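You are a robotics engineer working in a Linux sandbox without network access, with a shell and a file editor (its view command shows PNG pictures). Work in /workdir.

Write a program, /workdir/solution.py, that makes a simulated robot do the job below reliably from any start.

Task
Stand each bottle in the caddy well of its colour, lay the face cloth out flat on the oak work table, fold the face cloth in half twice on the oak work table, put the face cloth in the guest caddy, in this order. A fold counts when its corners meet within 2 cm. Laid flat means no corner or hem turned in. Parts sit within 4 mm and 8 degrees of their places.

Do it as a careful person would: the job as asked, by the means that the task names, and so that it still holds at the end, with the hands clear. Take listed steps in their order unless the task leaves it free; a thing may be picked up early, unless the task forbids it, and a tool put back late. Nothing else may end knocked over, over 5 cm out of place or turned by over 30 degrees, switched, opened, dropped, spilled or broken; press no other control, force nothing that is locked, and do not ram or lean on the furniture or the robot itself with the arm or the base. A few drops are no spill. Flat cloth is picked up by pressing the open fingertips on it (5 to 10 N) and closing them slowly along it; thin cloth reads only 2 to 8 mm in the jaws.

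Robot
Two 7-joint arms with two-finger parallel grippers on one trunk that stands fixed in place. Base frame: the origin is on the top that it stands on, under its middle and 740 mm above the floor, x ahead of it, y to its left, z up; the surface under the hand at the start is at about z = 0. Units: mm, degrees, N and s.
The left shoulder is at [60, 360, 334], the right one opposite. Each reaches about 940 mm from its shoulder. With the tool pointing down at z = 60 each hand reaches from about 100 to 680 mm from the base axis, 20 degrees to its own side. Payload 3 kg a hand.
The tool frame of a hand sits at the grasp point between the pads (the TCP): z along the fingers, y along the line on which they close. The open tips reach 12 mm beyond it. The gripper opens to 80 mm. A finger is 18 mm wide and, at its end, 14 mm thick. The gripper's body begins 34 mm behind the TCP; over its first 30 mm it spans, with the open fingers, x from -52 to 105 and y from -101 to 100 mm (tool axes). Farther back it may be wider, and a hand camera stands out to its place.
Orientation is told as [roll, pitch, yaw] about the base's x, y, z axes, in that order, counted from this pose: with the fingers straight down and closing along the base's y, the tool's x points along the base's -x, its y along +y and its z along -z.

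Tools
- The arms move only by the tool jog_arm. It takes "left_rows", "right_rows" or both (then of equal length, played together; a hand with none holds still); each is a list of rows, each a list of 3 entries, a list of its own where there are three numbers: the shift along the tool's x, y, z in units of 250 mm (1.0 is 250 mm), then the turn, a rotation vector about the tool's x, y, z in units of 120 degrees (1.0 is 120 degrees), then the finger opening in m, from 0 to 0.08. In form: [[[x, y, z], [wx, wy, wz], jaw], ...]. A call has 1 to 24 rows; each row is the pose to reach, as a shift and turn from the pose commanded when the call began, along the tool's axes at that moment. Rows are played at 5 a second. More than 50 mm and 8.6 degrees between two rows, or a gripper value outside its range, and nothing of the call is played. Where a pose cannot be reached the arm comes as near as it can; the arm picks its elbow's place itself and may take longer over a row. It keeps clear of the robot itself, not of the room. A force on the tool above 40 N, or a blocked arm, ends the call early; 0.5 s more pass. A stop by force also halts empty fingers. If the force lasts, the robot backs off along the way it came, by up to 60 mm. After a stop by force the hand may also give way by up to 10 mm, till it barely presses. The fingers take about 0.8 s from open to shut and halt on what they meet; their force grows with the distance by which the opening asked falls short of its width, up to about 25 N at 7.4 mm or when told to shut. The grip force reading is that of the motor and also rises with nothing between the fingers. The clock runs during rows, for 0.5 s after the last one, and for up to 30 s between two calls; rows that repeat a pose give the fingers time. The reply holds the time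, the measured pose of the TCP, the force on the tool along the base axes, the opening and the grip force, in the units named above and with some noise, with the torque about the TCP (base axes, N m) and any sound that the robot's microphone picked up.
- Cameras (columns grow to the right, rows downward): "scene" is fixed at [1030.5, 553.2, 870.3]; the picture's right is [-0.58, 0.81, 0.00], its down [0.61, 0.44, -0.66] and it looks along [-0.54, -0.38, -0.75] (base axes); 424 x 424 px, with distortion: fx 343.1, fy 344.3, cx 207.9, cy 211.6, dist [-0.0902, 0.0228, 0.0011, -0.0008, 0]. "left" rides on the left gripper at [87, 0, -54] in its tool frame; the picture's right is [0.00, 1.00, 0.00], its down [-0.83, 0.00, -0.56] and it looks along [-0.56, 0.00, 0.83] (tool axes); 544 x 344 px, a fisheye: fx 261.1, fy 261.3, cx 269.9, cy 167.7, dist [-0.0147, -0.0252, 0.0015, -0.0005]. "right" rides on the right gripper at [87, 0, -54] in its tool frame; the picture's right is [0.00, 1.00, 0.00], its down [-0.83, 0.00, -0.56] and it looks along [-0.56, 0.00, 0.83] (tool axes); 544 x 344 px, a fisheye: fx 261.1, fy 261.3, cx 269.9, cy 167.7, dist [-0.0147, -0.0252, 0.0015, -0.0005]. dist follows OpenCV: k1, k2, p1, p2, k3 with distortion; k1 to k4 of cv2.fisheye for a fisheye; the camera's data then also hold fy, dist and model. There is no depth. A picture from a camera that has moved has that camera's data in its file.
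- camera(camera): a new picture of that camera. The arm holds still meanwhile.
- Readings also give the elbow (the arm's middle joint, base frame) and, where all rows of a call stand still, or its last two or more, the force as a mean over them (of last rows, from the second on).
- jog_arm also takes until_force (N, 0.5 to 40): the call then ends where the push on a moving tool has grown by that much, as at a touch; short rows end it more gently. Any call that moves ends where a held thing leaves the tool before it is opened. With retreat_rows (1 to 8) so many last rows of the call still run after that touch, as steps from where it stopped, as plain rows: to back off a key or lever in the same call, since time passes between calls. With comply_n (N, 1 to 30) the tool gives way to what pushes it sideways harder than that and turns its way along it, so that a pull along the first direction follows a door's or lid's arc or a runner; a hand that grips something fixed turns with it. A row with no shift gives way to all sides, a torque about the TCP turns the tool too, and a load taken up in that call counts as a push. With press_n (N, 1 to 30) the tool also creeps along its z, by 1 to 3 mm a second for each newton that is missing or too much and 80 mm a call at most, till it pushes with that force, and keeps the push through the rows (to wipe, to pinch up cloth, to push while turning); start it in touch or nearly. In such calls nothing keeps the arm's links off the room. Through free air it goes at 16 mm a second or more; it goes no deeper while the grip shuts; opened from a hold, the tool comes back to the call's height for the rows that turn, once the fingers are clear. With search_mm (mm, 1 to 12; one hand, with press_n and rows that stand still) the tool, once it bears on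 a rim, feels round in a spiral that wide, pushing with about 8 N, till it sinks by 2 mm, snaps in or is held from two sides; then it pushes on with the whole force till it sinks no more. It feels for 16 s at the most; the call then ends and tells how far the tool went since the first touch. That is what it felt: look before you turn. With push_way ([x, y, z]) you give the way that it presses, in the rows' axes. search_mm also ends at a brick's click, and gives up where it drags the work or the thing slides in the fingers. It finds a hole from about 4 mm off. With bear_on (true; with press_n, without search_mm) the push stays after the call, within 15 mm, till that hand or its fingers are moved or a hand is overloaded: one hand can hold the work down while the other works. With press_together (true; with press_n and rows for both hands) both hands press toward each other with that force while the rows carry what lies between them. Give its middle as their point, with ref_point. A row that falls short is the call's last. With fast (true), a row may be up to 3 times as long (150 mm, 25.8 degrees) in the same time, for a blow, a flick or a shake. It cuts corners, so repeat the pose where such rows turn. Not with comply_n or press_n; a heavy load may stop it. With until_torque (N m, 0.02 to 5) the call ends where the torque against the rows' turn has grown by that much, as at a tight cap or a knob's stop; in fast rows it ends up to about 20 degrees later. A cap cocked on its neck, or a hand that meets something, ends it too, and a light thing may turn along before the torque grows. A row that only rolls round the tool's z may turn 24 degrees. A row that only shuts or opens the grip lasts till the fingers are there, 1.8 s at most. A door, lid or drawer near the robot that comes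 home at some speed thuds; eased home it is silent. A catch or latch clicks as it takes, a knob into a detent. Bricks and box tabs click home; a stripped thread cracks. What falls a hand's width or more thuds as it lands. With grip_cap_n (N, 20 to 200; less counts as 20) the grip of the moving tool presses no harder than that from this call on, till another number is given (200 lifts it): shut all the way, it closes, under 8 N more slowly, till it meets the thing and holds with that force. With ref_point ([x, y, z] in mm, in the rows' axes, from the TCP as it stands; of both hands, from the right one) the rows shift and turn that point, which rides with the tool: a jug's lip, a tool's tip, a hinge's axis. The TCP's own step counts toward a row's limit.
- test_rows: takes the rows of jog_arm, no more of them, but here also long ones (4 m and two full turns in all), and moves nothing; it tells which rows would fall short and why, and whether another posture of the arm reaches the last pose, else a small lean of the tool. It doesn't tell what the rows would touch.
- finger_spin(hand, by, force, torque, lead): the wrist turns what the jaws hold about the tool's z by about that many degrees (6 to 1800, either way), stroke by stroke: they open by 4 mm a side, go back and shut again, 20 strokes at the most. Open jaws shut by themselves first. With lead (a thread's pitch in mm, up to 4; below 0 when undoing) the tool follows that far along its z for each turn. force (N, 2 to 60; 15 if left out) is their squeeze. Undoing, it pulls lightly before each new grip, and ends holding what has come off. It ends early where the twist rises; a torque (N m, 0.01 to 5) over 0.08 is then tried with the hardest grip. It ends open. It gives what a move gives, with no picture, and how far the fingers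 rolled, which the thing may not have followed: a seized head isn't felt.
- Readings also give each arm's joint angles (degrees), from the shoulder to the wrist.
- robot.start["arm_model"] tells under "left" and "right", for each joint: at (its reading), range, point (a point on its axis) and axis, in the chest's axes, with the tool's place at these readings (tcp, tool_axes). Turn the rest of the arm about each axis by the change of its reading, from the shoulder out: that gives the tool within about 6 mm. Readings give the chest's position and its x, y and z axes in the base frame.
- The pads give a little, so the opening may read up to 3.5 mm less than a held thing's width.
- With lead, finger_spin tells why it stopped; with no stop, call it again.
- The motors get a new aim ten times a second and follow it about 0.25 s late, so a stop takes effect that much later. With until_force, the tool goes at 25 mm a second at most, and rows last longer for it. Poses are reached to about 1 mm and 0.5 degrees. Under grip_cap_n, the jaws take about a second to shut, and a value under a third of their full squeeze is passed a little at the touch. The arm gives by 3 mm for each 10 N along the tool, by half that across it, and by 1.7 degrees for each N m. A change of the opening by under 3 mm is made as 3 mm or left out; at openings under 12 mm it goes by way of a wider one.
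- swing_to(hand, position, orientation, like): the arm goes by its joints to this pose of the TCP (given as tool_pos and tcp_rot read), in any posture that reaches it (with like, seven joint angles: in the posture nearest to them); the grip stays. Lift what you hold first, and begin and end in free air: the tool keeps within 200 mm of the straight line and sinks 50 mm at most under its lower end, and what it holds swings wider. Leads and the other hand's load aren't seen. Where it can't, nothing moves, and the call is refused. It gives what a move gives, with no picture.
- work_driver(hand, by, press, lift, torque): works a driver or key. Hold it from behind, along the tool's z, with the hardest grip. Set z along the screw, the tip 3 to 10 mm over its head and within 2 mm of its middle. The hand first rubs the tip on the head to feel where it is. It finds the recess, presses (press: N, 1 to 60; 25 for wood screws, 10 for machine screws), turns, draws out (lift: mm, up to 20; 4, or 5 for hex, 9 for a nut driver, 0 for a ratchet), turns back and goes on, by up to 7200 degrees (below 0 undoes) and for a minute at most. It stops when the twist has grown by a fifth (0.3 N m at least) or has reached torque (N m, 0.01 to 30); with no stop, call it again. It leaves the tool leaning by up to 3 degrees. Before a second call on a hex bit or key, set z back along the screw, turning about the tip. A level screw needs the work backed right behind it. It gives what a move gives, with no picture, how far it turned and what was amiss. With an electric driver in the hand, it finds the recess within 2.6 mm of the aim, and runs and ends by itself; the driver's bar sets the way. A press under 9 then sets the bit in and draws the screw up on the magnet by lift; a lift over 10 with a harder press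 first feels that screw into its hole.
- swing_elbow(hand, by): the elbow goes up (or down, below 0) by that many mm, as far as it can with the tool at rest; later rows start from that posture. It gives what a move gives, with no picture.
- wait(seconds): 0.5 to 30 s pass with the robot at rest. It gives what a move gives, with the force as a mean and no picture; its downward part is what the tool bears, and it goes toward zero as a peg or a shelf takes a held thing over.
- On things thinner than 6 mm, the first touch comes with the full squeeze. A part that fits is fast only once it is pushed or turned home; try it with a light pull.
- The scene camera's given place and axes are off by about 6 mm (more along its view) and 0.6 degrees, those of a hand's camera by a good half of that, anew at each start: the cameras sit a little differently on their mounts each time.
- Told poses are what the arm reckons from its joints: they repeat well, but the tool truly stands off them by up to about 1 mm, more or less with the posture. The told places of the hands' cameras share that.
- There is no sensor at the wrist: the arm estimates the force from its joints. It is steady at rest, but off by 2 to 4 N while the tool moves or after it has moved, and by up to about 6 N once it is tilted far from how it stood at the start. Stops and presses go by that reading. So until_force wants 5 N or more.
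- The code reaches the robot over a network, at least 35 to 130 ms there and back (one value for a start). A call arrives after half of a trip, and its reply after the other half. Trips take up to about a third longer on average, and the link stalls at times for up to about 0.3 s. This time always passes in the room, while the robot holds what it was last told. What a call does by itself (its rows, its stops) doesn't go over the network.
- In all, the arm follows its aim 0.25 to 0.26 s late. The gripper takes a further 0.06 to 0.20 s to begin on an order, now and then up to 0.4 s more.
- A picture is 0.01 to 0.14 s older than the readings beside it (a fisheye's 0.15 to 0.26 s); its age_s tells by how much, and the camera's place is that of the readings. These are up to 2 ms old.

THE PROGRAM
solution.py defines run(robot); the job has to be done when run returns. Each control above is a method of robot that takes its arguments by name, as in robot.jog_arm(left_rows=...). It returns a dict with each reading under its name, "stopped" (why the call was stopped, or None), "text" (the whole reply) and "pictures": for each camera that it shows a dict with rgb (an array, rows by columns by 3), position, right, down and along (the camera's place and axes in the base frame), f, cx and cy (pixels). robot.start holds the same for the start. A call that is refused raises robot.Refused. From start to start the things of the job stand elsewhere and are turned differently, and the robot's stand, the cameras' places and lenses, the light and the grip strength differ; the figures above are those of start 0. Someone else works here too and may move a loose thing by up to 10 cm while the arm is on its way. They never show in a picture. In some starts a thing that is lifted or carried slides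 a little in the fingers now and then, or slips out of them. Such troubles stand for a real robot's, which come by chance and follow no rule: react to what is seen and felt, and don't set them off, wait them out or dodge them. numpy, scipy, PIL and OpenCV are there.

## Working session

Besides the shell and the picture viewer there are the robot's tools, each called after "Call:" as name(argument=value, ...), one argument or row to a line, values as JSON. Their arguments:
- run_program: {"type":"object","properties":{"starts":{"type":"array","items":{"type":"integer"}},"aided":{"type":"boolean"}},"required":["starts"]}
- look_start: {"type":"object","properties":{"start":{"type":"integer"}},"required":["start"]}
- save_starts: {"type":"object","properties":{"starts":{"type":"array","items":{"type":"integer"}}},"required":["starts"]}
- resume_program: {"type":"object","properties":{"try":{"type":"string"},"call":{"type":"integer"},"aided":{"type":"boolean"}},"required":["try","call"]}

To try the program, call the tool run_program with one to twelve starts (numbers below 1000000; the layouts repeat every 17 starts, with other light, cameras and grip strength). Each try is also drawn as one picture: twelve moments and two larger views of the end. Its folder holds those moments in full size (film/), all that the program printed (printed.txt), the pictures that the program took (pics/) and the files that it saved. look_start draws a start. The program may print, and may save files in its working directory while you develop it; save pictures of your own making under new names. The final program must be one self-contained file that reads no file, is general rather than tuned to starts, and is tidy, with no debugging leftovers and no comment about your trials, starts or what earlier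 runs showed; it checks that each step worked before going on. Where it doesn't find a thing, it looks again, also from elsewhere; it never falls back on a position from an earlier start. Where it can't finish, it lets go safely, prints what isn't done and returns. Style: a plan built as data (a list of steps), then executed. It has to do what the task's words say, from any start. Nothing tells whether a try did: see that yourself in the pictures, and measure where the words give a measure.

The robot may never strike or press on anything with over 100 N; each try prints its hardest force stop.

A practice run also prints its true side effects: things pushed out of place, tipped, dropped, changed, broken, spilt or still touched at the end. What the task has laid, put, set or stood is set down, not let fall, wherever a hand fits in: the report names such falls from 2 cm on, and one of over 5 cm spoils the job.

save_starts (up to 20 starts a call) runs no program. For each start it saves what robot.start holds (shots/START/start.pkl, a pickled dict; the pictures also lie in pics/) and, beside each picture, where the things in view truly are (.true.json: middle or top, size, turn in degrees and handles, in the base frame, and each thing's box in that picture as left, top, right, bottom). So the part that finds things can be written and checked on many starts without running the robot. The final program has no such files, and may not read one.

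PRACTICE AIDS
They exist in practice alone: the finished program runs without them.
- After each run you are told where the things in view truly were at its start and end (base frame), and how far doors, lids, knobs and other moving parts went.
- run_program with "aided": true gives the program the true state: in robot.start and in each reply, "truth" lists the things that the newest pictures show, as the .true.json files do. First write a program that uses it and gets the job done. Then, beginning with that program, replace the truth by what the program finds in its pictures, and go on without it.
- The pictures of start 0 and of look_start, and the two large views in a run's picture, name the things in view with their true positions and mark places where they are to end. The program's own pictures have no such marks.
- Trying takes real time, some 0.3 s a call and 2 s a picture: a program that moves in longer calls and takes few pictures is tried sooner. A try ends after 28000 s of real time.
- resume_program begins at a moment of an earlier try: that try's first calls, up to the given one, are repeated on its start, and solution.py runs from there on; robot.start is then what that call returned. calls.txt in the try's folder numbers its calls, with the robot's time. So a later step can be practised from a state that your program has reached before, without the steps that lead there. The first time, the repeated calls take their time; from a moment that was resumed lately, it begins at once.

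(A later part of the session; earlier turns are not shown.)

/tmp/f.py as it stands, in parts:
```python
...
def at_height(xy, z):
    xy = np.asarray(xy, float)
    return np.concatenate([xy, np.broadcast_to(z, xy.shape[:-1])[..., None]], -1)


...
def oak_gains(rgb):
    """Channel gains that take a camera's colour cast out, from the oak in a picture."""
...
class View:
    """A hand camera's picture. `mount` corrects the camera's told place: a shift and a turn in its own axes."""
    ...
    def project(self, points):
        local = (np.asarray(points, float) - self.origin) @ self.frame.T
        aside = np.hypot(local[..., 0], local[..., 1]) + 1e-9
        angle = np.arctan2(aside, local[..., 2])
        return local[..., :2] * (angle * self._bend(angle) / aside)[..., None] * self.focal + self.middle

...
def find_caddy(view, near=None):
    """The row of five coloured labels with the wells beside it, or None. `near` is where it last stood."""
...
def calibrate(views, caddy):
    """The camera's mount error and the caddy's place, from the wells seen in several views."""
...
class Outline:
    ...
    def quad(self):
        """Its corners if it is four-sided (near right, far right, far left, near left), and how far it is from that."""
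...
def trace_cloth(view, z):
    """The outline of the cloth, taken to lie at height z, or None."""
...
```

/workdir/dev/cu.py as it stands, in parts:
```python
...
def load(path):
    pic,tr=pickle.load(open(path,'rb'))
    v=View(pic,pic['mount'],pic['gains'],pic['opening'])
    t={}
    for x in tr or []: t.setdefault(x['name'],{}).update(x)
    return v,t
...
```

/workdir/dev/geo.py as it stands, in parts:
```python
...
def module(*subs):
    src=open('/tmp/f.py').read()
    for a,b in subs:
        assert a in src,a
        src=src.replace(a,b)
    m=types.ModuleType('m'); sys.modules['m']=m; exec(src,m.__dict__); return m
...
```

Call:
run_program(
  starts=[400,401,402,403,404,405,406,407,408,409,410,411],
  aided=false,
)

```text
start 400: the program ran to its end; ended at 366 s after 176 calls; force stops 0; side effects: none; picture: runs/042_start400/film.png
truly, at the start (base frame, mm): after sun bottle middle [313.0, 275.0, 44.0], turned -102.0 degrees; bath foam bottle middle [393.0, 155.0, 44.0], turned -93.0 degrees; hand wash bottle middle [454.0, 292.0, 39.0], turned 46.0 degrees; bath salts bottle middle [313.0, 155.0, 37.0], turned -75.0 degrees; shampoo bottle middle [353.0, 215.0, 44.0], turned -66.0 degrees; face cloth middle [322.0, -113.0, 12.0], its own corners [[381.0, -1.0, 3.0], [299.0, 56.0, 4.0], [228.0, -224.0, 10.0], [345.0, -283.0, 3.0]], 43% lying open; oak work table top [303.0, -100.0, 0.0], turned -90.0 degrees; guest caddy top [291.0, -425.0, 5.0], turned -90.0 degrees; toiletries tray middle [353.0, 215.0, 6.0], turned -90.0 degrees
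truly, at the end (base frame, mm): after sun bottle middle [447.0, -338.0, 44.0], turned -102.0 degrees; bath foam bottle middle [447.0, -381.0, 44.0], turned -93.0 degrees; hand wash bottle middle [447.0, -426.0, 44.0], turned 45.0 degrees; bath salts bottle middle [446.0, -470.0, 37.0], turned -75.0 degrees; shampoo bottle middle [447.0, -513.0, 44.0], turned -66.0 degrees; face cloth middle [292.0, -428.0, 18.0], its own corners [[222.0, -354.0, 8.0], [227.0, -353.0, 14.0], [225.0, -352.0, 19.0], [219.0, -363.0, 27.0]], 26% lying open; oak work table top [303.0, -100.0, 0.0], turned -90.0 degrees; guest caddy top [291.0, -425.0, 5.0], turned -90.0 degrees; guest caddy middle [328.0, -425.0, 14.0], turned -90.0 degrees; yellow t-shirt middle [591.0, -471.0, 32.0], its own corners (two of the hem, then the upper outer ends) [[512.0, -475.0, 1.0], [584.0, -467.0, 1.0], [640.0, -569.0, 1.0], [536.0, -394.0, 1.0]], the middle of its top edge [675.0, -493.0, 5.0], 20% lying open
The job is done.

start 401: the program ran to its end; ended at 385 s after 189 calls; force stops 0; side effects: none; picture: runs/042_start401/film.png
truly, at the start (base frame, mm): after sun bottle middle [320.0, 273.0, 44.0], turned -98.0 degrees; bath foam bottle middle [408.0, 158.0, 44.0], turned -89.0 degrees; hand wash bottle middle [403.0, 367.0, 39.0], turned -107.0 degrees; bath salts bottle middle [328.0, 153.0, 37.0], turned -71.0 degrees; shampoo bottle middle [364.0, 215.0, 44.0], turned -62.0 degrees; face cloth middle [323.0, -108.0, 12.0], its own corners [[375.0, 8.0, 3.0], [290.0, 60.0, 3.0], [236.0, -223.0, 10.0], [356.0, -275.0, 3.0]], 43% lying open; oak work table top [303.0, -100.0, 0.0], turned -90.0 degrees; guest caddy top [290.0, -425.0, 5.0], turned -90.0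 degrees; toiletries tray middle [364.0, 215.0, 6.0], turned -86.0 degrees
truly, at the end (base frame, mm): after sun bottle middle [446.0, -337.0, 44.0], turned -98.0 degrees; bath foam bottle middle [447.0, -381.0, 44.0], turned -90.0 degrees; hand wash bottle middle [447.0, -425.0, 44.0], turned -140.0 degrees; bath salts bottle middle [446.0, -470.0, 37.0], turned -71.0 degrees; shampoo bottle middle [447.0, -513.0, 44.0], turned -63.0 degrees; face cloth middle [295.0, -419.0, 19.0], its own corners [[229.0, -352.0, 8.0], [239.0, -341.0, 12.0], [237.0, -333.0, 16.0], [235.0, -343.0, 27.0]], 26% lying open; oak work table top [303.0, -100.0, 0.0], turned -90.0 degrees; guest caddy top [290.0, -425.0, 5.0], turned -90.0 degrees; guest caddy middle [328.0, -425.0, 14.0], turned -90.0 degrees; yellow t-shirt middle [591.0, -471.0, 32.0], its own corners (two of the hem, then the upper outer ends) [[512.0, -476.0, 1.0], [584.0, -467.0, 1.0], [640.0, -569.0, 1.0], [536.0, -394.0, 1.0]], the middle of its top edge [675.0, -493.0, 5.0], 20% lying open
The job is done.

start 402: the program ran to its end; ended at 1494 s after 619 calls; force stops 0; side effects: none; picture: runs/042_start402/film.png
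truly, at the start (base frame, mm): after sun bottle middle [313.0, 375.0, 44.0], turned -102.0 degrees; bath foam bottle middle [393.0, 255.0, 44.0], turned -93.0 degrees; hand wash bottle middle [382.0, 469.0, 39.0], turned 18.0 degrees; bath salts bottle middle [313.0, 255.0, 37.0], turned -75.0 degrees; shampoo bottle middle [353.0, 315.0, 44.0], turned -66.0 degrees; face cloth middle [311.0, -40.0, 12.0], its own corners [[367.0, 74.0, 3.0], [284.0, 128.0, 3.0], [222.0, -153.0, 10.0], [330.0, -206.0, 8.0]], 42% lying open; oak work table top [303.0, 0.0, 0.0], turned -90.0 degrees; guest caddy top [290.0, -325.0, 5.0], turned -90.0 degrees; toiletries tray middle [353.0, 315.0, 6.0], turned -90.0 degrees
truly, at the end (base frame, mm): after sun bottle middle [446.0, -236.0, 44.0], turned -136.0 degrees; bath foam bottle middle [447.0, -280.0, 44.0], turned -39.0 degrees; hand wash bottle middle [447.0, -324.0, 44.0], turned -38.0 degrees; bath salts bottle middle [446.0, -369.0, 37.0], turned -75.0 degrees; shampoo bottle middle [446.0, -413.0, 44.0], turned -103.0 degrees; face cloth middle [458.0, 21.0, 8.0], its own corners [[387.0, 145.0, 3.0], [363.0, 182.0, 6.0], [377.0, -118.0, 3.0], [488.0, -134.0, 3.0]], 58% lying open; oak work table top [303.0, 0.0, 0.0], turned -90.0 degrees; guest caddy top [290.0, -325.0, 5.0], turned -90.0 degrees; toiletries tray middle [353.0, 317.0, 6.0], turned -89.0 degrees
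stand bottle 2 of 5 in its well: it slipped out of the fingers
stand bottle 2 of 5 in its well: it slipped out of the fingers
stand bottle 2 of 5 in its well: it slipped out of the fingers
lay the cloth out flat: it slipped out of the fingers
lay the cloth out flat: it slipped out of the fingers
lay the cloth out flat: the fingers closed on nothing
lay the cloth out flat: it slipped out of the fingers
lay the cloth out flat: a hand was stopped on its way
Stopped: no success with: lay the cloth out flat. Not done: lay the cloth out flat; fold the cloth in half; fold it in half again; slide it beside the caddy; put it in the caddy; take the hands clear.

start 403: the program ran to its end; ended at 379 s after 186 calls; force stops 0; side effects: none; picture: runs/042_start403/film.png
truly, at the start (base frame, mm): after sun bottle middle [325.0, 279.0, 44.0], turned -111.0 degrees; bath foam bottle middle [385.0, 148.0, 44.0], turned -102.0 degrees; hand wash bottle middle [438.0, 372.0, 39.0], turned 166.0 degrees; bath salts bottle middle [306.0, 161.0, 37.0], turned -84.0 degrees; shampoo bottle middle [355.0, 213.0, 44.0], turned -75.0 degrees; face cloth middle [327.0, -117.0, 12.0], its own corners [[385.0, -5.0, 3.0], [303.0, 51.0, 3.0], [234.0, -228.0, 10.0], [350.0, -286.0, 3.0]], 43% lying open; oak work table top [303.0, -100.0, 0.0], turned -90.0 degrees; guest caddy top [291.0, -425.0, 5.0], turned -90.0 degrees; toiletries tray middle [355.0, 213.0, 6.0], turned -99.0 degrees; yellow t-shirt middle [591.0, -471.0, 32.0], its own corners (two of the hem, then the upper outer ends) [[512.0, -475.0, 1.0], [584.0, -467.0, 1.0], [640.0, -569.0, 1.0], [536.0, -394.0, 1.0]], the middle of its top edge [675.0, -493.0, 5.0], 20% lying open
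truly, at the end (base frame, mm): after sun bottle middle [447.0, -337.0, 44.0], turned -111.0 degrees; bath foam bottle middle [446.0, -382.0, 44.0], turned -102.0 degrees; hand wash bottle middle [446.0, -425.0, 44.0], turned 132.0 degrees; bath salts bottle middle [446.0, -470.0, 37.0], turned -84.0 degrees; shampoo bottle middle [446.0, -513.0, 44.0], turned -76.0 degrees; face cloth middle [290.0, -424.0, 18.0], its own corners [[221.0, -352.0, 8.0], [229.0, -343.0, 13.0], [230.0, -342.0, 19.0], [223.0, -356.0, 26.0]], 26% lying open; oak work table top [303.0, -100.0, 0.0], turned -90.0 degrees; guest caddy top [291.0, -425.0, 5.0], turned -90.0 degrees; guest caddy middle [328.0, -425.0, 14.0], turned -90.0 degrees; yellow t-shirt middle [591.0, -471.0, 32.0], its own corners (two of the hem, then the upper outer ends) [[512.0, -475.0, 1.0], [584.0, -467.0, 1.0], [640.0, -569.0, 1.0], [536.0, -394.0, 1.0]], the middle of its top edge [675.0, -493.0, 5.0], 20% lying open
The job is done.

start 404: the program ran to its end; ended at 364 s after 179 calls; force stops 0; side effects: none; picture: runs/042_start404/film.png
truly, at the start (base frame, mm): after sun bottle middle [302.0, 277.0, 44.0], turned -84.0 degrees; bath foam bottle middle [415.0, 187.0, 44.0], turned -75.0 degrees; hand wash bottle middle [357.0, 299.0, 44.0], turned 132.0 degrees; bath salts bottle middle [339.0, 162.0, 37.0], turned -57.0 degrees; shampoo bottle middle [359.0, 232.0, 44.0], turned -48.0 degrees; face cloth middle [356.0, -128.0, 12.0], its own corners [[411.0, -14.0, 3.0], [327.0, 40.0, 3.0], [266.0, -241.0, 10.0], [385.0, -296.0, 3.0]], 43% lying open; oak work table top [303.0, -100.0, 0.0], turned -90.0 degrees; guest caddy top [291.0, -425.0, 5.0], turned -90.0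 degrees; toiletries tray middle [359.0, 232.0, 6.0], turned -72.0 degrees
truly, at the end (base frame, mm): after sun bottle middle [447.0, -336.0, 44.0], turned -85.0 degrees; bath foam bottle middle [446.0, -381.0, 44.0], turned -75.0 degrees; hand wash bottle middle [446.0, -425.0, 44.0], turned 132.0 degrees; bath salts bottle middle [447.0, -469.0, 37.0], turned -58.0 degrees; shampoo bottle middle [447.0, -513.0, 44.0], turned -49.0 degrees; face cloth middle [292.0, -425.0, 18.0], its own corners [[222.0, -356.0, 8.0], [227.0, -350.0, 14.0], [225.0, -347.0, 19.0], [219.0, -361.0, 27.0]], 26% lying open; oak work table top [303.0, -100.0, 0.0], turned -90.0 degrees; guest caddy top [291.0, -425.0, 5.0], turned -90.0 degrees; guest caddy middle [328.0, -425.0, 14.0], turned -90.0 degrees; yellow t-shirt middle [591.0, -471.0, 32.0], its own corners (two of the hem, then the upper outer ends) [[512.0, -475.0, 1.0], [584.0, -467.0, 1.0], [640.0, -569.0, 1.0], [536.0, -394.0, 1.0]], the middle of its top edge [675.0, -493.0, 5.0], 20% lying open
The job is done.

start 405: the program ran to its end; ended at 414 s after 192 calls; force stops 0; side effects: none; picture: runs/042_start405/film.png
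truly, at the start (base frame, mm): after sun bottle middle [325.0, 373.0, 44.0], turned -96.0 degrees; bath foam bottle middle [416.0, 261.0, 44.0], turned -87.0 degrees; hand wash bottle middle [432.0, 456.0, 39.0], turned 152.0 degrees; bath salts bottle middle [337.0, 253.0, 37.0], turned -69.0 degrees; shampoo bottle middle [371.0, 317.0, 44.0], turned -60.0 degrees; face cloth middle [378.0, -9.0, 12.0], its own corners [[415.0, 112.0, 3.0], [324.0, 153.0, 3.0], [307.0, -135.0, 10.0], [432.0, -171.0, 3.0]], 43% lying open; oak work table top [303.0, 0.0, 0.0], turned -90.0 degrees; guest caddy top [291.0, -325.0, 5.0], turned -90.0 degrees; toiletries tray middle [371.0, 317.0, 6.0], turned -84.0 degrees
truly, at the end (base frame, mm): after sun bottle middle [444.0, -233.0, 44.0], turned -134.0 degrees; bath foam bottle middle [443.0, -277.0, 44.0], turned -87.0 degrees; hand wash bottle middle [443.0, -321.0, 44.0], turned 102.0 degrees; bath salts bottle middle [444.0, -366.0, 37.0], turned -69.0 degrees; shampoo bottle middle [445.0, -411.0, 44.0], turned -60.0 degrees; face cloth middle [292.0, -324.0, 18.0], its own corners [[229.0, -254.0, 8.0], [230.0, -248.0, 13.0], [228.0, -236.0, 15.0], [225.0, -248.0, 26.0]], 27% lying open; oak work table top [303.0, 0.0, 0.0], turned -90.0 degrees; guest caddy top [288.0, -322.0, 5.0], turned -90.0 degrees; yellow t-shirt middle [591.0, -371.0, 32.0], its own corners (two of the hem, then the upper outer ends) [[512.0, -375.0, 1.0], [584.0, -367.0, 1.0], [640.0, -469.0, 1.0], [536.0, -294.0, 1.0]], the middle of its top edge [675.0, -393.0, 5.0], 20% lying open; guest caddy middle [326.0, -322.0, 14.0], turned -90.0 degrees; toiletries tray middle [371.0, 317.0, 6.0], turned -84.0 degrees
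The job is done.

start 406: the program ran to its end; ended at 338 s after 166 calls; force stops 0; side effects: none; picture: runs/042_start406/film.png
truly, at the start (base frame, mm): after sun bottle middle [313.0, 275.0, 44.0], turned -102.0 degrees; bath foam bottle middle [393.0, 155.0, 44.0], turned -93.0 degrees; hand wash bottle middle [354.0, 347.0, 39.0], turned 39.0 degrees; bath salts bottle middle [313.0, 155.0, 37.0], turned -75.0 degrees; shampoo bottle middle [353.0, 215.0, 44.0], turned -66.0 degrees; face cloth middle [345.0, -77.0, 12.0], its own corners [[398.0, 38.0, 3.0], [313.0, 91.0, 3.0], [257.0, -192.0, 10.0], [376.0, -245.0, 3.0]], 42% lying open; oak work table top [303.0, -100.0, 0.0], turned -90.0 degrees; guest caddy top [290.0, -425.0, 5.0], turned -90.0 degrees; yellow t-shirt middle [591.0, -471.0, 32.0], its own corners (two of the hem, then the upper outer ends) [[512.0, -476.0, 1.0], [584.0, -467.0, 1.0], [640.0, -569.0, 1.0], [536.0, -394.0, 1.0]], the middle of its top edge [675.0, -493.0, 5.0], 20% lying open; guest caddy middle [328.0, -425.0, 14.0], turned -90.0 degrees; toiletries tray middle [353.0, 215.0, 6.0], turned -90.0 degrees
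truly, at the end (base frame, mm): after sun bottle middle [446.0, -337.0, 44.0], turned -102.0 degrees; bath foam bottle middle [446.0, -381.0, 44.0], turned -93.0 degrees; hand wash bottle middle [446.0, -426.0, 44.0], turned 38.0 degrees; bath salts bottle middle [446.0, -469.0, 37.0], turned -75.0 degrees; shampoo bottle middle [446.0, -513.0, 44.0], turned -66.0 degrees; face cloth middle [291.0, -427.0, 19.0], its own corners [[223.0, -354.0, 8.0], [227.0, -353.0, 14.0], [224.0, -355.0, 19.0], [224.0, -359.0, 28.0]], 24% lying open; oak work table top [303.0, -100.0, 0.0], turned -90.0 degrees; guest caddy top [290.0, -425.0, 5.0], turned -90.0 degrees; guest caddy middle [328.0, -425.0, 14.0], turned -90.0 degrees; yellow t-shirt middle [591.0, -471.0, 32.0], its own corners (two of the hem, then the upper outer ends) [[512.0, -476.0, 1.0], [584.0, -467.0, 1.0], [640.0, -569.0, 1.0], [536.0, -394.0, 1.0]], the middle of its top edge [675.0, -493.0, 5.0], 20% lying open
The job is done.

start 407: the program ran to its end; ended at 434 s after 216 calls; force stops 0; side effects: none; picture: runs/042_start407/film.png
truly, at the start (base frame, mm): after sun bottle middle [306.0, 375.0, 44.0], turned -101.0 degrees; bath foam bottle middle [388.0, 257.0, 44.0], turned -92.0 degrees; hand wash bottle middle [454.0, 372.0, 39.0], turned -108.0 degrees; bath salts bottle middle [308.0, 255.0, 37.0], turned -74.0 degrees; shampoo bottle middle [347.0, 316.0, 44.0], turned -65.0 degrees; face cloth middle [375.0, -4.0, 12.0], its own corners [[428.0, 111.0, 3.0], [343.0, 164.0, 3.0], [288.0, -119.0, 10.0], [407.0, -172.0, 3.0]], 42% lying open; oak work table top [303.0, 0.0, 0.0], turned -90.0 degrees; guest caddy top [290.0, -325.0, 5.0], turned -90.0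 degrees; toiletries tray middle [347.0, 316.0, 6.0], turned -89.0 degrees
truly, at the end (base frame, mm): after sun bottle middle [446.0, -237.0, 44.0], turned -101.0 degrees; bath foam bottle middle [445.0, -281.0, 44.0], turned -92.0 degrees; hand wash bottle middle [446.0, -324.0, 44.0], turned -151.0 degrees; bath salts bottle middle [445.0, -368.0, 37.0], turned -93.0 degrees; shampoo bottle middle [446.0, -412.0, 44.0], turned -65.0 degrees; face cloth middle [290.0, -323.0, 19.0], its own corners [[222.0, -252.0, 8.0], [229.0, -245.0, 13.0], [226.0, -246.0, 18.0], [222.0, -253.0, 28.0]], 25% lying open; oak work table top [303.0, 0.0, 0.0], turned -90.0 degrees; guest caddy top [290.0, -325.0, 5.0], turned -90.0 degrees; yellow t-shirt middle [591.0, -371.0, 32.0], its own corners (two of the hem, then the upper outer ends) [[512.0, -376.0, 1.0], [584.0, -367.0, 1.0], [640.0, -469.0, 1.0], [536.0, -294.0, 1.0]], the middle of its top edge [675.0, -393.0, 5.0], 20% lying open; guest caddy middle [328.0, -325.0, 14.0], turned -90.0 degrees; toiletries tray middle [347.0, 316.0, 6.0], turned -89.0 degrees
stand bottle 1 of 5 in its well: it slipped out of the fingers
stand bottle 5 of 5 in its well: it slipped out of the fingers
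The job is done.

start 408: the program ran to its end; ended at 386 s after 189 calls; force stops 0; side effects: none; picture: runs/042_start408/film.png
truly, at the start (base frame, mm): after sun bottle middle [363.0, 375.0, 44.0], turned -102.0 degrees; bath foam bottle middle [443.0, 255.0, 44.0], turned -93.0 degrees; hand wash bottle middle [504.0, 411.0, 39.0], turned 60.0 degrees; bath salts bottle middle [363.0, 255.0, 37.0], turned -75.0 degrees; shampoo bottle middle [403.0, 315.0, 44.0], turned -66.0 degrees; face cloth middle [416.0, -17.0, 12.0], its own corners [[471.0, 97.0, 3.0], [387.0, 151.0, 3.0], [327.0, -131.0, 10.0], [445.0, -185.0, 3.0]], 43% lying open; oak work table top [353.0, 0.0, 0.0], turned -90.0 degrees; guest caddy top [340.0, -325.0, 5.0], turned -90.0 degrees; toiletries tray middle [403.0, 315.0, 6.0], turned -90.0 degrees
truly, at the end (base frame, mm): after sun bottle middle [496.0, -237.0, 44.0], turned -135.0 degrees; bath foam bottle middle [496.0, -281.0, 44.0], turned -93.0 degrees; hand wash bottle middle [497.0, -325.0, 44.0], turned 23.0 degrees; bath salts bottle middle [496.0, -369.0, 37.0], turned -75.0 degrees; shampoo bottle middle [496.0, -414.0, 44.0], turned -66.0 degrees; face cloth middle [335.0, -326.0, 18.0], its own corners [[264.0, -263.0, 8.0], [265.0, -254.0, 13.0], [260.0, -257.0, 17.0], [261.0, -260.0, 28.0]], 26% lying open; oak work table top [353.0, 0.0, 0.0], turned -90.0 degrees; guest caddy top [340.0, -325.0, 5.0], turned -90.0 degrees; guest caddy middle [378.0, -325.0, 14.0], turned -90.0 degrees; yellow t-shirt middle [641.0, -371.0, 32.0], its own corners (two of the hem, then the upper outer ends) [[562.0, -376.0, 1.0], [634.0, -367.0, 1.0], [690.0, -469.0, 1.0], [586.0, -294.0, 1.0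]], the middle of its top edge [725.0, -393.0, 5.0], 20% lying open; toiletries tray middle [403.0, 315.0, 6.0], turned -90.0 degrees
The job is done.

start 409: the program ran to its end; ended at 357 s after 176 calls; force stops 0; side effects: none; picture: runs/042_start409/film.png
truly, at the start (base frame, mm): after sun bottle middle [333.0, 292.0, 44.0], turned -104.0 degrees; bath foam bottle middle [408.0, 169.0, 44.0], turned -95.0 degrees; hand wash bottle middle [413.0, 289.0, 44.0], turned -86.0 degrees; bath salts bottle middle [328.0, 172.0, 37.0], turned -77.0 degrees; shampoo bottle middle [371.0, 231.0, 44.0], turned -68.0 degrees; face cloth middle [306.0, -154.0, 14.0], its own corners [[365.0, -41.0, 3.0], [281.0, 13.0, 3.0], [214.0, -264.0, 11.0], [313.0, -313.0, 35.0]], 41% lying open; oak work table top [303.0, -100.0, 0.0], turned -90.0 degrees; guest caddy top [290.0, -425.0, 5.0], turned -90.0 degrees; toiletries tray middle [371.0, 231.0, 6.0], turned -92.0 degrees
truly, at the end (base frame, mm): after sun bottle middle [446.0, -338.0, 44.0], turned -104.0 degrees; bath foam bottle middle [447.0, -381.0, 44.0], turned -96.0 degrees; hand wash bottle middle [447.0, -425.0, 44.0], turned -86.0 degrees; bath salts bottle middle [446.0, -469.0, 37.0], turned -78.0 degrees; shampoo bottle middle [446.0, -513.0, 44.0], turned -68.0 degrees; face cloth middle [292.0, -424.0, 18.0], its own corners [[224.0, -348.0, 8.0], [234.0, -343.0, 14.0], [231.0, -344.0, 19.0], [227.0, -353.0, 27.0]], 25% lying open; oak work table top [303.0, -100.0, 0.0], turned -90.0 degrees; guest caddy top [290.0, -425.0, 5.0], turned -90.0 degrees; guest caddy middle [328.0, -425.0, 14.0], turned -90.0 degrees; yellow t-shirt middle [591.0, -471.0, 32.0],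 its own corners (two of the hem, then the upper outer ends) [[512.0, -476.0, 1.0], [584.0, -467.0, 1.0], [640.0, -569.0, 1.0], [536.0, -394.0, 1.0]], the middle of its top edge [675.0, -493.0, 5.0], 20% lying open
The job is done.

start 410: the program ran to its end; ended at 374 s after 179 calls; force stops 0; side effects: none; picture: runs/042_start410/film.png
truly, at the start (base frame, mm): after sun bottle middle [377.0, 324.0, 44.0], turned -103.0 degrees; bath foam bottle middle [455.0, 202.0, 44.0], turned -94.0 degrees; hand wash bottle middle [481.0, 394.0, 39.0], turned -160.0 degrees; bath salts bottle middle [375.0, 204.0, 37.0], turned -76.0 degrees; shampoo bottle middle [416.0, 263.0, 44.0], turned -67.0 degrees; face cloth middle [364.0, -104.0, 14.0], its own corners [[428.0, 6.0, 3.0], [347.0, 65.0, 3.0], [267.0, -209.0, 11.0], [363.0, -264.0, 36.0]], 42% lying open; oak work table top [353.0, -50.0, 0.0], turned -90.0 degrees; guest caddy top [340.0, -375.0, 5.0], turned -90.0 degrees; toiletries tray middle [416.0, 263.0, 6.0], turned -91.0 degrees
truly, at the end (base frame, mm): after sun bottle middle [496.0, -287.0, 44.0], turned -102.0 degrees; bath foam bottle middle [497.0, -331.0, 44.0], turned -94.0 degrees; hand wash bottle middle [497.0, -374.0, 44.0], turned 163.0 degrees; bath salts bottle middle [496.0, -420.0, 37.0], turned -76.0 degrees; shampoo bottle middle [496.0, -463.0, 44.0], turned -67.0 degrees; face cloth middle [344.0, -372.0, 19.0], its own corners [[271.0, -297.0, 8.0], [275.0, -296.0, 18.0], [274.0, -303.0, 22.0], [281.0, -307.0, 28.0]], 26% lying open; oak work table top [353.0, -50.0, 0.0], turned -90.0 degrees; guest caddy top [340.0, -375.0, 5.0], turned -90.0 degrees; guest caddy middle [378.0, -375.0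, 14.0], turned -90.0 degrees; yellow t-shirt middle [641.0, -421.0, 32.0], its own corners (two of the hem, then the upper outer ends) [[562.0, -426.0, 1.0], [634.0, -417.0, 1.0], [690.0, -519.0, 1.0], [586.0, -344.0, 1.0]], the middle of its top edge [725.0, -443.0, 5.0], 20% lying open
The job is done.

start 411: the program ran to its end; ended at 384 s after 189 calls; force stops 0; side effects: none; picture: runs/042_start411/film.png
truly, at the start (base frame, mm): after sun bottle middle [311.0, 320.0, 44.0], turned -100.0 degrees; bath foam bottle middle [396.0, 204.0, 44.0], turned -91.0 degrees; hand wash bottle middle [405.0, 411.0, 39.0], turned -153.0 degrees; bath salts bottle middle [316.0, 200.0, 37.0], turned -73.0 degrees; shampoo bottle middle [354.0, 262.0, 44.0], turned -64.0 degrees; face cloth middle [315.0, -39.0, 12.0], its own corners [[377.0, 72.0, 3.0], [297.0, 131.0, 3.0], [218.0, -146.0, 10.0], [332.0, -209.0, 3.0]], 42% lying open; oak work table top [303.0, -50.0, 0.0], turned -90.0 degrees; guest caddy top [291.0, -375.0, 5.0], turned -90.0 degrees; toiletries tray middle [354.0, 262.0, 6.0], turned -88.0 degrees; yellow t-shirt middle [591.0, -421.0, 32.0], its own corners (two of the hem, then the upper outer ends) [[512.0, -425.0, 1.0], [584.0, -417.0, 1.0], [640.0, -519.0, 1.0], [536.0, -344.0, 1.0]], the middle of its top edge [675.0, -443.0, 5.0], 20% lying open
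truly, at the end (base frame, mm): after sun bottle middle [446.0, -287.0, 44.0], turned -100.0 degrees; bath foam bottle middle [447.0, -331.0, 44.0], turned -91.0 degrees; hand wash bottle middle [446.0, -374.0, 44.0], turned 167.0 degrees; bath salts bottle middle [447.0, -420.0, 37.0], turned -73.0 degrees; shampoo bottle middle [447.0, -463.0, 44.0], turned -63.0 degrees; face cloth middle [288.0, -375.0, 19.0], its own corners [[221.0, -305.0, 8.0], [228.0, -301.0, 13.0], [223.0, -295.0, 18.0], [217.0, -309.0, 27.0]], 25% lying open; oak work table top [303.0, -50.0, 0.0], turned -90.0 degrees; guest caddy top [291.0, -375.0, 5.0], turned -90.0 degrees; guest caddy middle [328.0, -375.0, 14.0], turned -90.0 degrees; yellow t-shirt middle [591.0, -421.0, 32.0], its own corners (two of the hem, then the upper outer ends) [[512.0, -425.0, 1.0], [584.0, -417.0, 1.0], [640.0, -519.0, 1.0], [536.0, -344.0, 1.0]], the middle of its top edge [675.0, -443.0, 5.0], 20% lying open
The job is done.
```

```bash
cd /workdir; ls runs/042_start402 runs/042_start402/pics | head -30; ls runs/042_start402/pics | wc -l; sed -n 1,5p runs/042_start402/calls.txt | cut -c1-200; grep -n -i "left the tool\|stopped\|reach" runs/042_start402/calls.txt | cut -c1-200 | head -60
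```

```text
runs/042_start402:
calls.txt
film
film.png
pics
printed.txt
solution.py

runs/042_start402/pics:
000_left.json
000_left.png
000_right.json
000_right.png
000_scene.json
000_scene.png
002_right.json
002_right.png
005_right.json
005_right.png
007_right.json
007_right.png
010_right.json
010_right.png
012_right.json
012_right.png
015_right.json
015_right.png
018_right.json
018_right.png
024_right.json
214
1 3.6 s jog_arm
2 3.8 s camera
3 8.7 s jog_arm
4 8.8 s camera
5 11.7 s jog_arm
```

View /workdir/runs/042_start402/film.png

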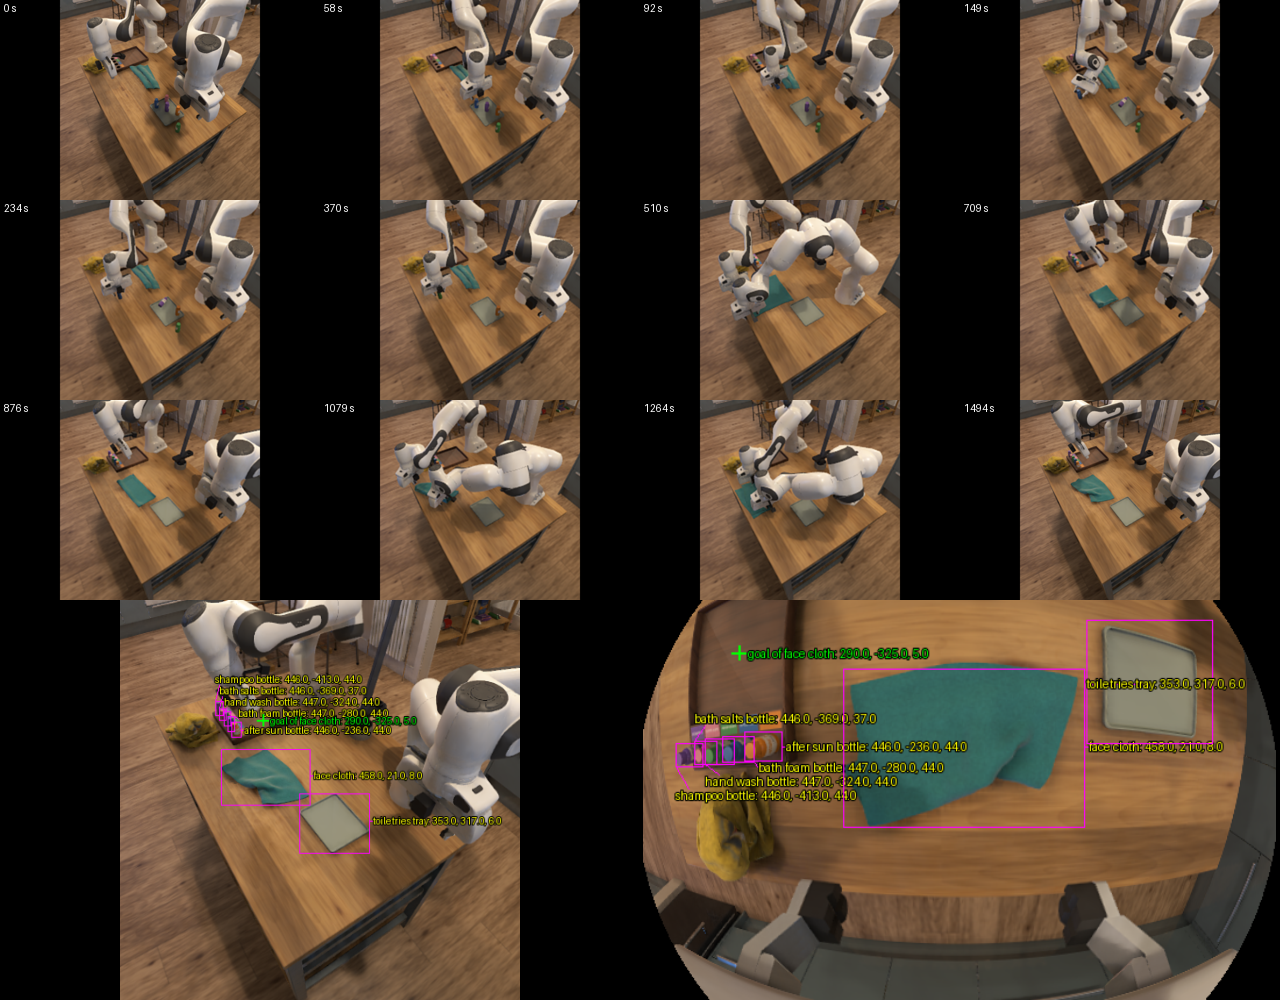

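```bash
cd /workdir; cat runs/042_start402/pics/024_right.json; echo; cat > dev/mon.py <<'E'
import sys,glob,json,cv2,numpy as np,os
d=sys.argv[1]; lo=int(sys.argv[2]); hi=int(sys.argv[3]); zmin=float(sys.argv[4]) if len(sys.argv)>4 else 300
T=[]
for f in sorted(glob.glob(d+'/pics/*.png')):
    n=int(os.path.basename(f)[:3]); j=json.load(open(f[:-3]+'json'))
    if lo<=n<=hi and j['position'][2]>zmin and 'scene' not in f:
        im=cv2.resize(cv2.imread(f)[0:260,72:472],(260,169),interpolation=cv2.INTER_AREA)
        cv2.putText(im,os.path.basename(f)[:5]+' %d,%d'%tuple(j['position'][:2]),(3,14),0,0.45,(255,255,255),1); T.append(im)
while len(T)%6: T.append(T[0]*0)
cv2.imwrite('/tmp/a.png',np.vstack([np.hstack(T[i:i+6]) for i in range(0,len(T),6)]))
E
awk '$2>400 && $2<470' runs/042_start402/calls.txt | head -40 | tr '\n' ';'; ls runs/042_start402/pics/*.png | xargs -n1 basename | tr '\n' ' '; python3 dev/mon.py runs/042_start402 200 700
```

```text
{"position": [448.1, -414.4, 210.8], "right": [-1.0, -0.0031, -0.0007], "down": [-0.003, 0.8264, 0.563], "along": [-0.0011, 0.563, -0.8264], "f": 261.1, "cx": 269.9, "cy": 167.7, "fy": 261.3, "dist": [-0.0147, -0.0252, 0.0015, -0.0005], "model": "fisheye", "age_s": 0.222}
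199 401.1 s jog_arm;200 402.4 s jog_arm;201 404.0 s jog_arm;202 407.9 s jog_arm;203 409.9 s jog_arm;204 411.4 s jog_arm;205 413.4 s jog_arm;206 417.7 s jog_arm;207 422.6 s jog_arm;208 422.7 s camera;209 424.9 s jog_arm;210 427.3 s jog_arm;211 428.5 s jog_arm;212 429.8 s jog_arm;213 431.1 s jog_arm;214 432.7 s jog_arm;215 436.0 s jog_arm;216 436.2 s camera;217 437.9 s jog_arm;218 439.1 s jog_arm;219 442.1 s jog_arm;220 443.7 s jog_arm;221 445.2 s jog_arm;222 445.3 s camera;223 449.6 s jog_arm;224 449.8 s camera;225 453.7 s jog_arm;226 453.9 s camera;227 457.2 s jog_arm;228 462.5 s jog_arm;229 462.6 s camera;230 463.9 s jog_arm;231 466.3 s jog_arm;232 469.0 s jog_arm;000_left.png 000_right.png 000_scene.png 002_right.png 005_right.png 007_right.png 010_right.png 012_right.png 015_right.png 018_right.png 024_right.png 034_right.png 037_right.png 049_right.png 052_right.png 054_right.png 070_right.png 082_right.png 086_right.png 099_right.png 111_right.png 113_right.png 127_right.png 138_right.png 146_right.png 155_right.png 157_right.png 161_right.png 173_right.png 185_right.png 190_right.png 199_right.png 202_left.png 213_right.png 222_right.png 230_right.png 234_left.png 248_right.png 257_right.png 263_right.png 265_right.png 267_right.png 271_left.png 278_right.png 281_right.png 294_right.png 296_right.png 307_right.png 309_right.png 318_right.png 320_right.png 322_right.png 325_left.png 338_right.png 340_right.png 353_right.png 355_right.png 366_right.png 368_right.png 377_right.png 379_right.png 381_right.png 384_left.png 398_right.png 400_right.png 413_right.png 415_right.png 428_right.png 430_right.png 441_right.png 443_right.png 451_right.png 453_right.png 455_right.png 458_left.png 472_right.png 475_left.png 483_right.png 485_right.png 498_right.png 502_right.png 513_right.png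 515_right.png 529_right.png 531_right.png 542_right.png 544_right.png 557_right.png 559_right.png 571_right.png 573_right.png 585_right.png 587_right.png 600_right.png 602_right.png 615_right.png 617_right.png 630_right.png 632_right.png 643_right.png 646_left.png 654_right.png 659_right.png 661_right.png 672_right.png 675_left.png 683_right.png 
```

View /tmp/a.png

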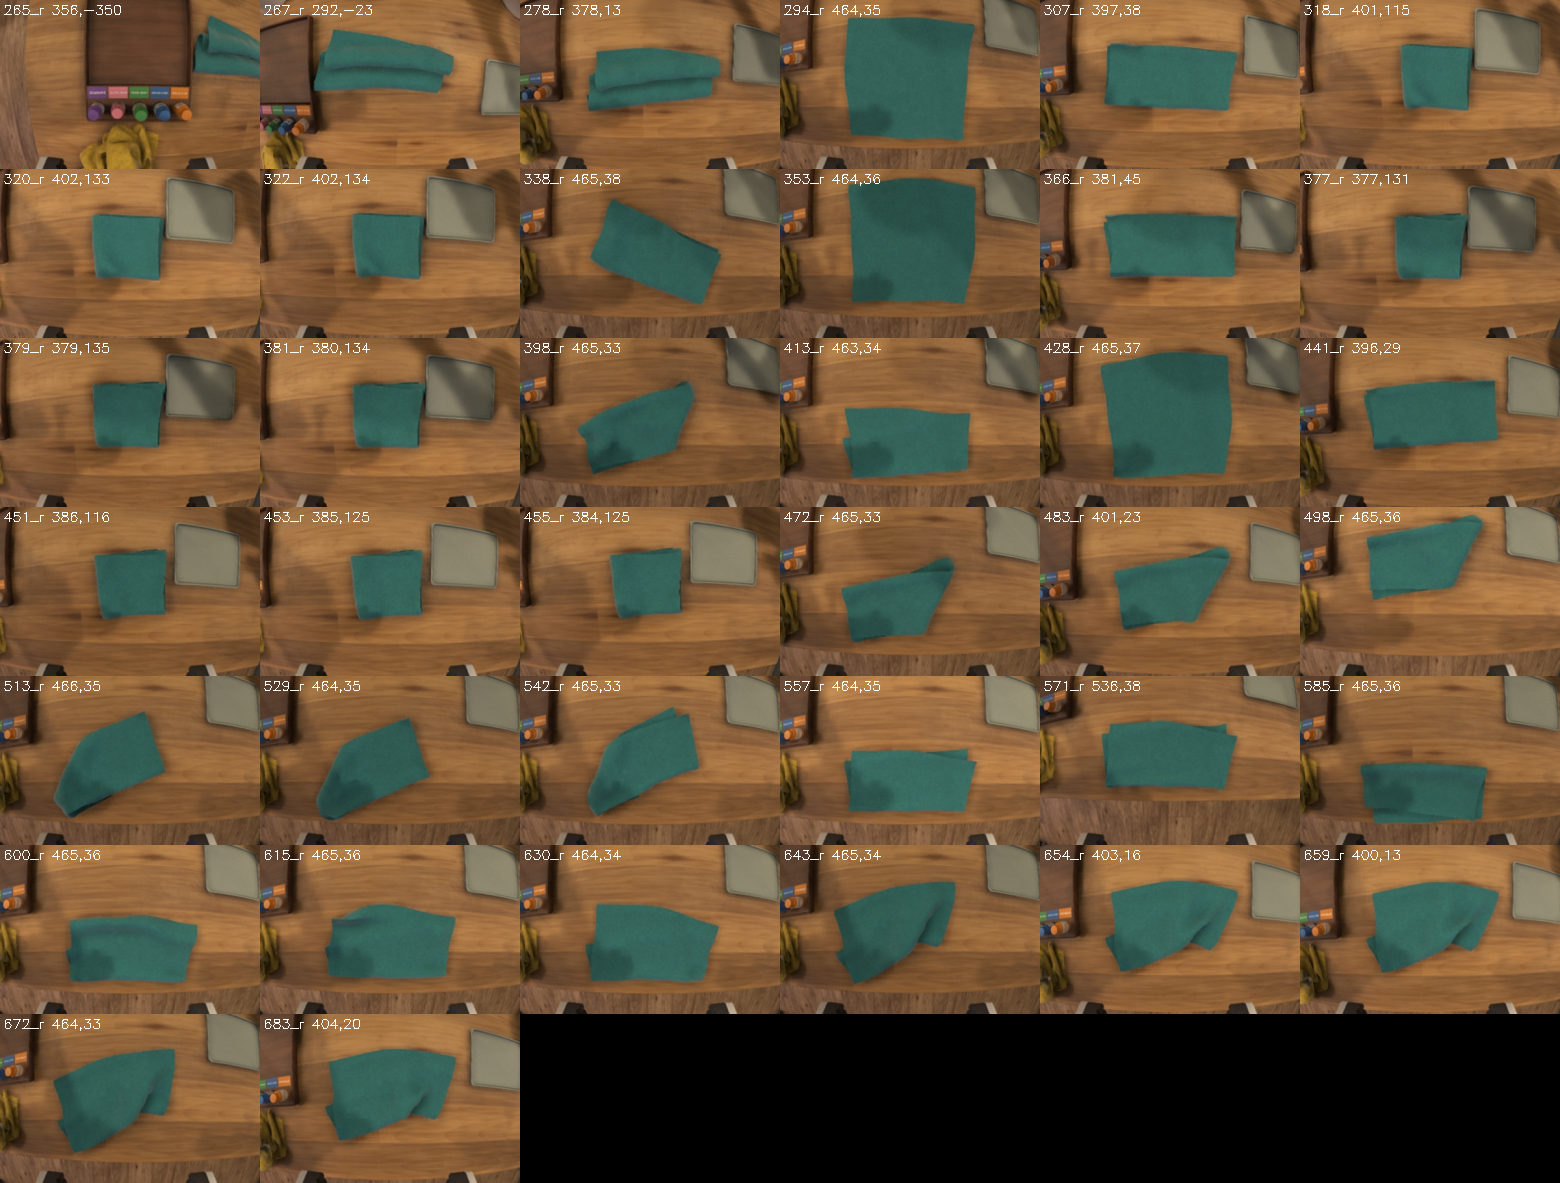

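```bash
cd /workdir; cat > dev/un.py <<'E'
import sys; sys.path.insert(0,'/workdir/dev')
from geo import *
import json,cv2
def pic(d,n,cam='right'):
    p=json.load(open(f'{d}/pics/{n:03d}_{cam}.json')); p['rgb']=cv2.imread(f'{d}/pics/{n:03d}_{cam}.png')[:,:,::-1].copy(); return p
class Run:
    def __init__(s,m,d):
        s.m,s.d=m,d; s.gains=m.oak_gains(pic(d,0)['rgb']); s.mount=np.zeros(6)
        ns=sorted(int(f.split('/')[-1][:3]) for f in glob.glob(d+'/pics/*_right.png'))[1:6]
        vs=[s.view(n) for n in ns]; s.mount,s.caddy=m.calibrate(vs,m.find_caddy(vs[0]))
    def view(s,n): return s.m.View(pic(s.d,n),s.mount,s.gains,80)
E
python3 - <<'E'
import sys; sys.path.insert(0,'/workdir/dev')
from un import *
m=module(); R=Run(m,'runs/042_start402'); print(R.mount,R.caddy,R.gains)
T=[]
for n,z in ((294,6),(307,10),(318,15),(353,6),(366,10),(377,15),(428,6),(441,10),(451,15)):
    v=R.view(n); o=m.trace_cloth(v,z); c,mis=o.quad()
    print(n,c.round(0).tolist(),np.linalg.norm(np.roll(c,-1,0)-c,axis=1),round(mis,1))
    im=cv2.resize(v.picture['rgb'],None,fx=2,fy=2,interpolation=cv2.INTER_CUBIC)
    cv2.polylines(im,[(v.project(m.at_height(o.rim,z))*2+0.5).round().astype(np.int32)],True,(255,0,0),1)
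    cv2.polylines(im,[(v.project(m.at_height(c,z))*2+0.5).round().astype(np.int32)],True,(255,255,0),1)
    T.append(im[40:460,290:850])
cv2.imwrite('/tmp/a.png',np.vstack([np.hstack(T[i:i+3]) for i in (0,3,6)])[:,:,::-1])
E
```

```text
[ 2.12 -2.33  2.21  0.72 -0.01  0.27] Caddy(middle=array([ 446.21, -324.65]), yaw=np.float64(-0.024134205872230623), colours=['purple', 'pink', 'green', 'blue', 'orange']) [1.   1.04 1.08]
294 [[361.0, -106.0], [660.0, -117.0], [676.0, 184.0], [377.0, 195.0]] [299.   300.55 298.73 300.63] 12.7
307 [[358.0, -104.0], [508.0, -118.0], [524.0, 189.0], [379.0, 202.0]] [151.28 307.38 145.47 306.22] 8.7
318 [[372.0, 54.0], [524.0, 59.0], [527.0, 211.0], [379.0, 215.0]] [152.16 151.77 148.84 160.92] 7.3
353 [[359.0, -107.0], [657.0, -114.0], [660.0, 185.0], [361.0, 198.0]] [298.78 298.48 299.66 305.08] 12.4
366 [[351.0, -107.0], [501.0, -90.0], [498.0, 214.0], [349.0, 207.0]] [150.89 304.09 149.42 313.74] 10.2
377 [[354.0, 56.0], [503.0, 59.0], [503.0, 210.0], [346.0, 220.0]] [148.55 150.3  157.81 164.23] 7.9
428 [[385.0, -128.0], [676.0, -111.0], [662.0, 185.0], [362.0, 175.0]] [291.35 295.87 300.2  304.38] 12.5
441 [[379.0, -125.0], [524.0, -98.0], [498.0, 207.0], [350.0, 186.0]] [148.05 305.94 148.7  312.96] 11.5
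451 [[365.0, 42.0], [515.0, 56.0], [501.0, 206.0], [345.0, 203.0]] [150.8  150.77 155.87 162.55] 7.4
```

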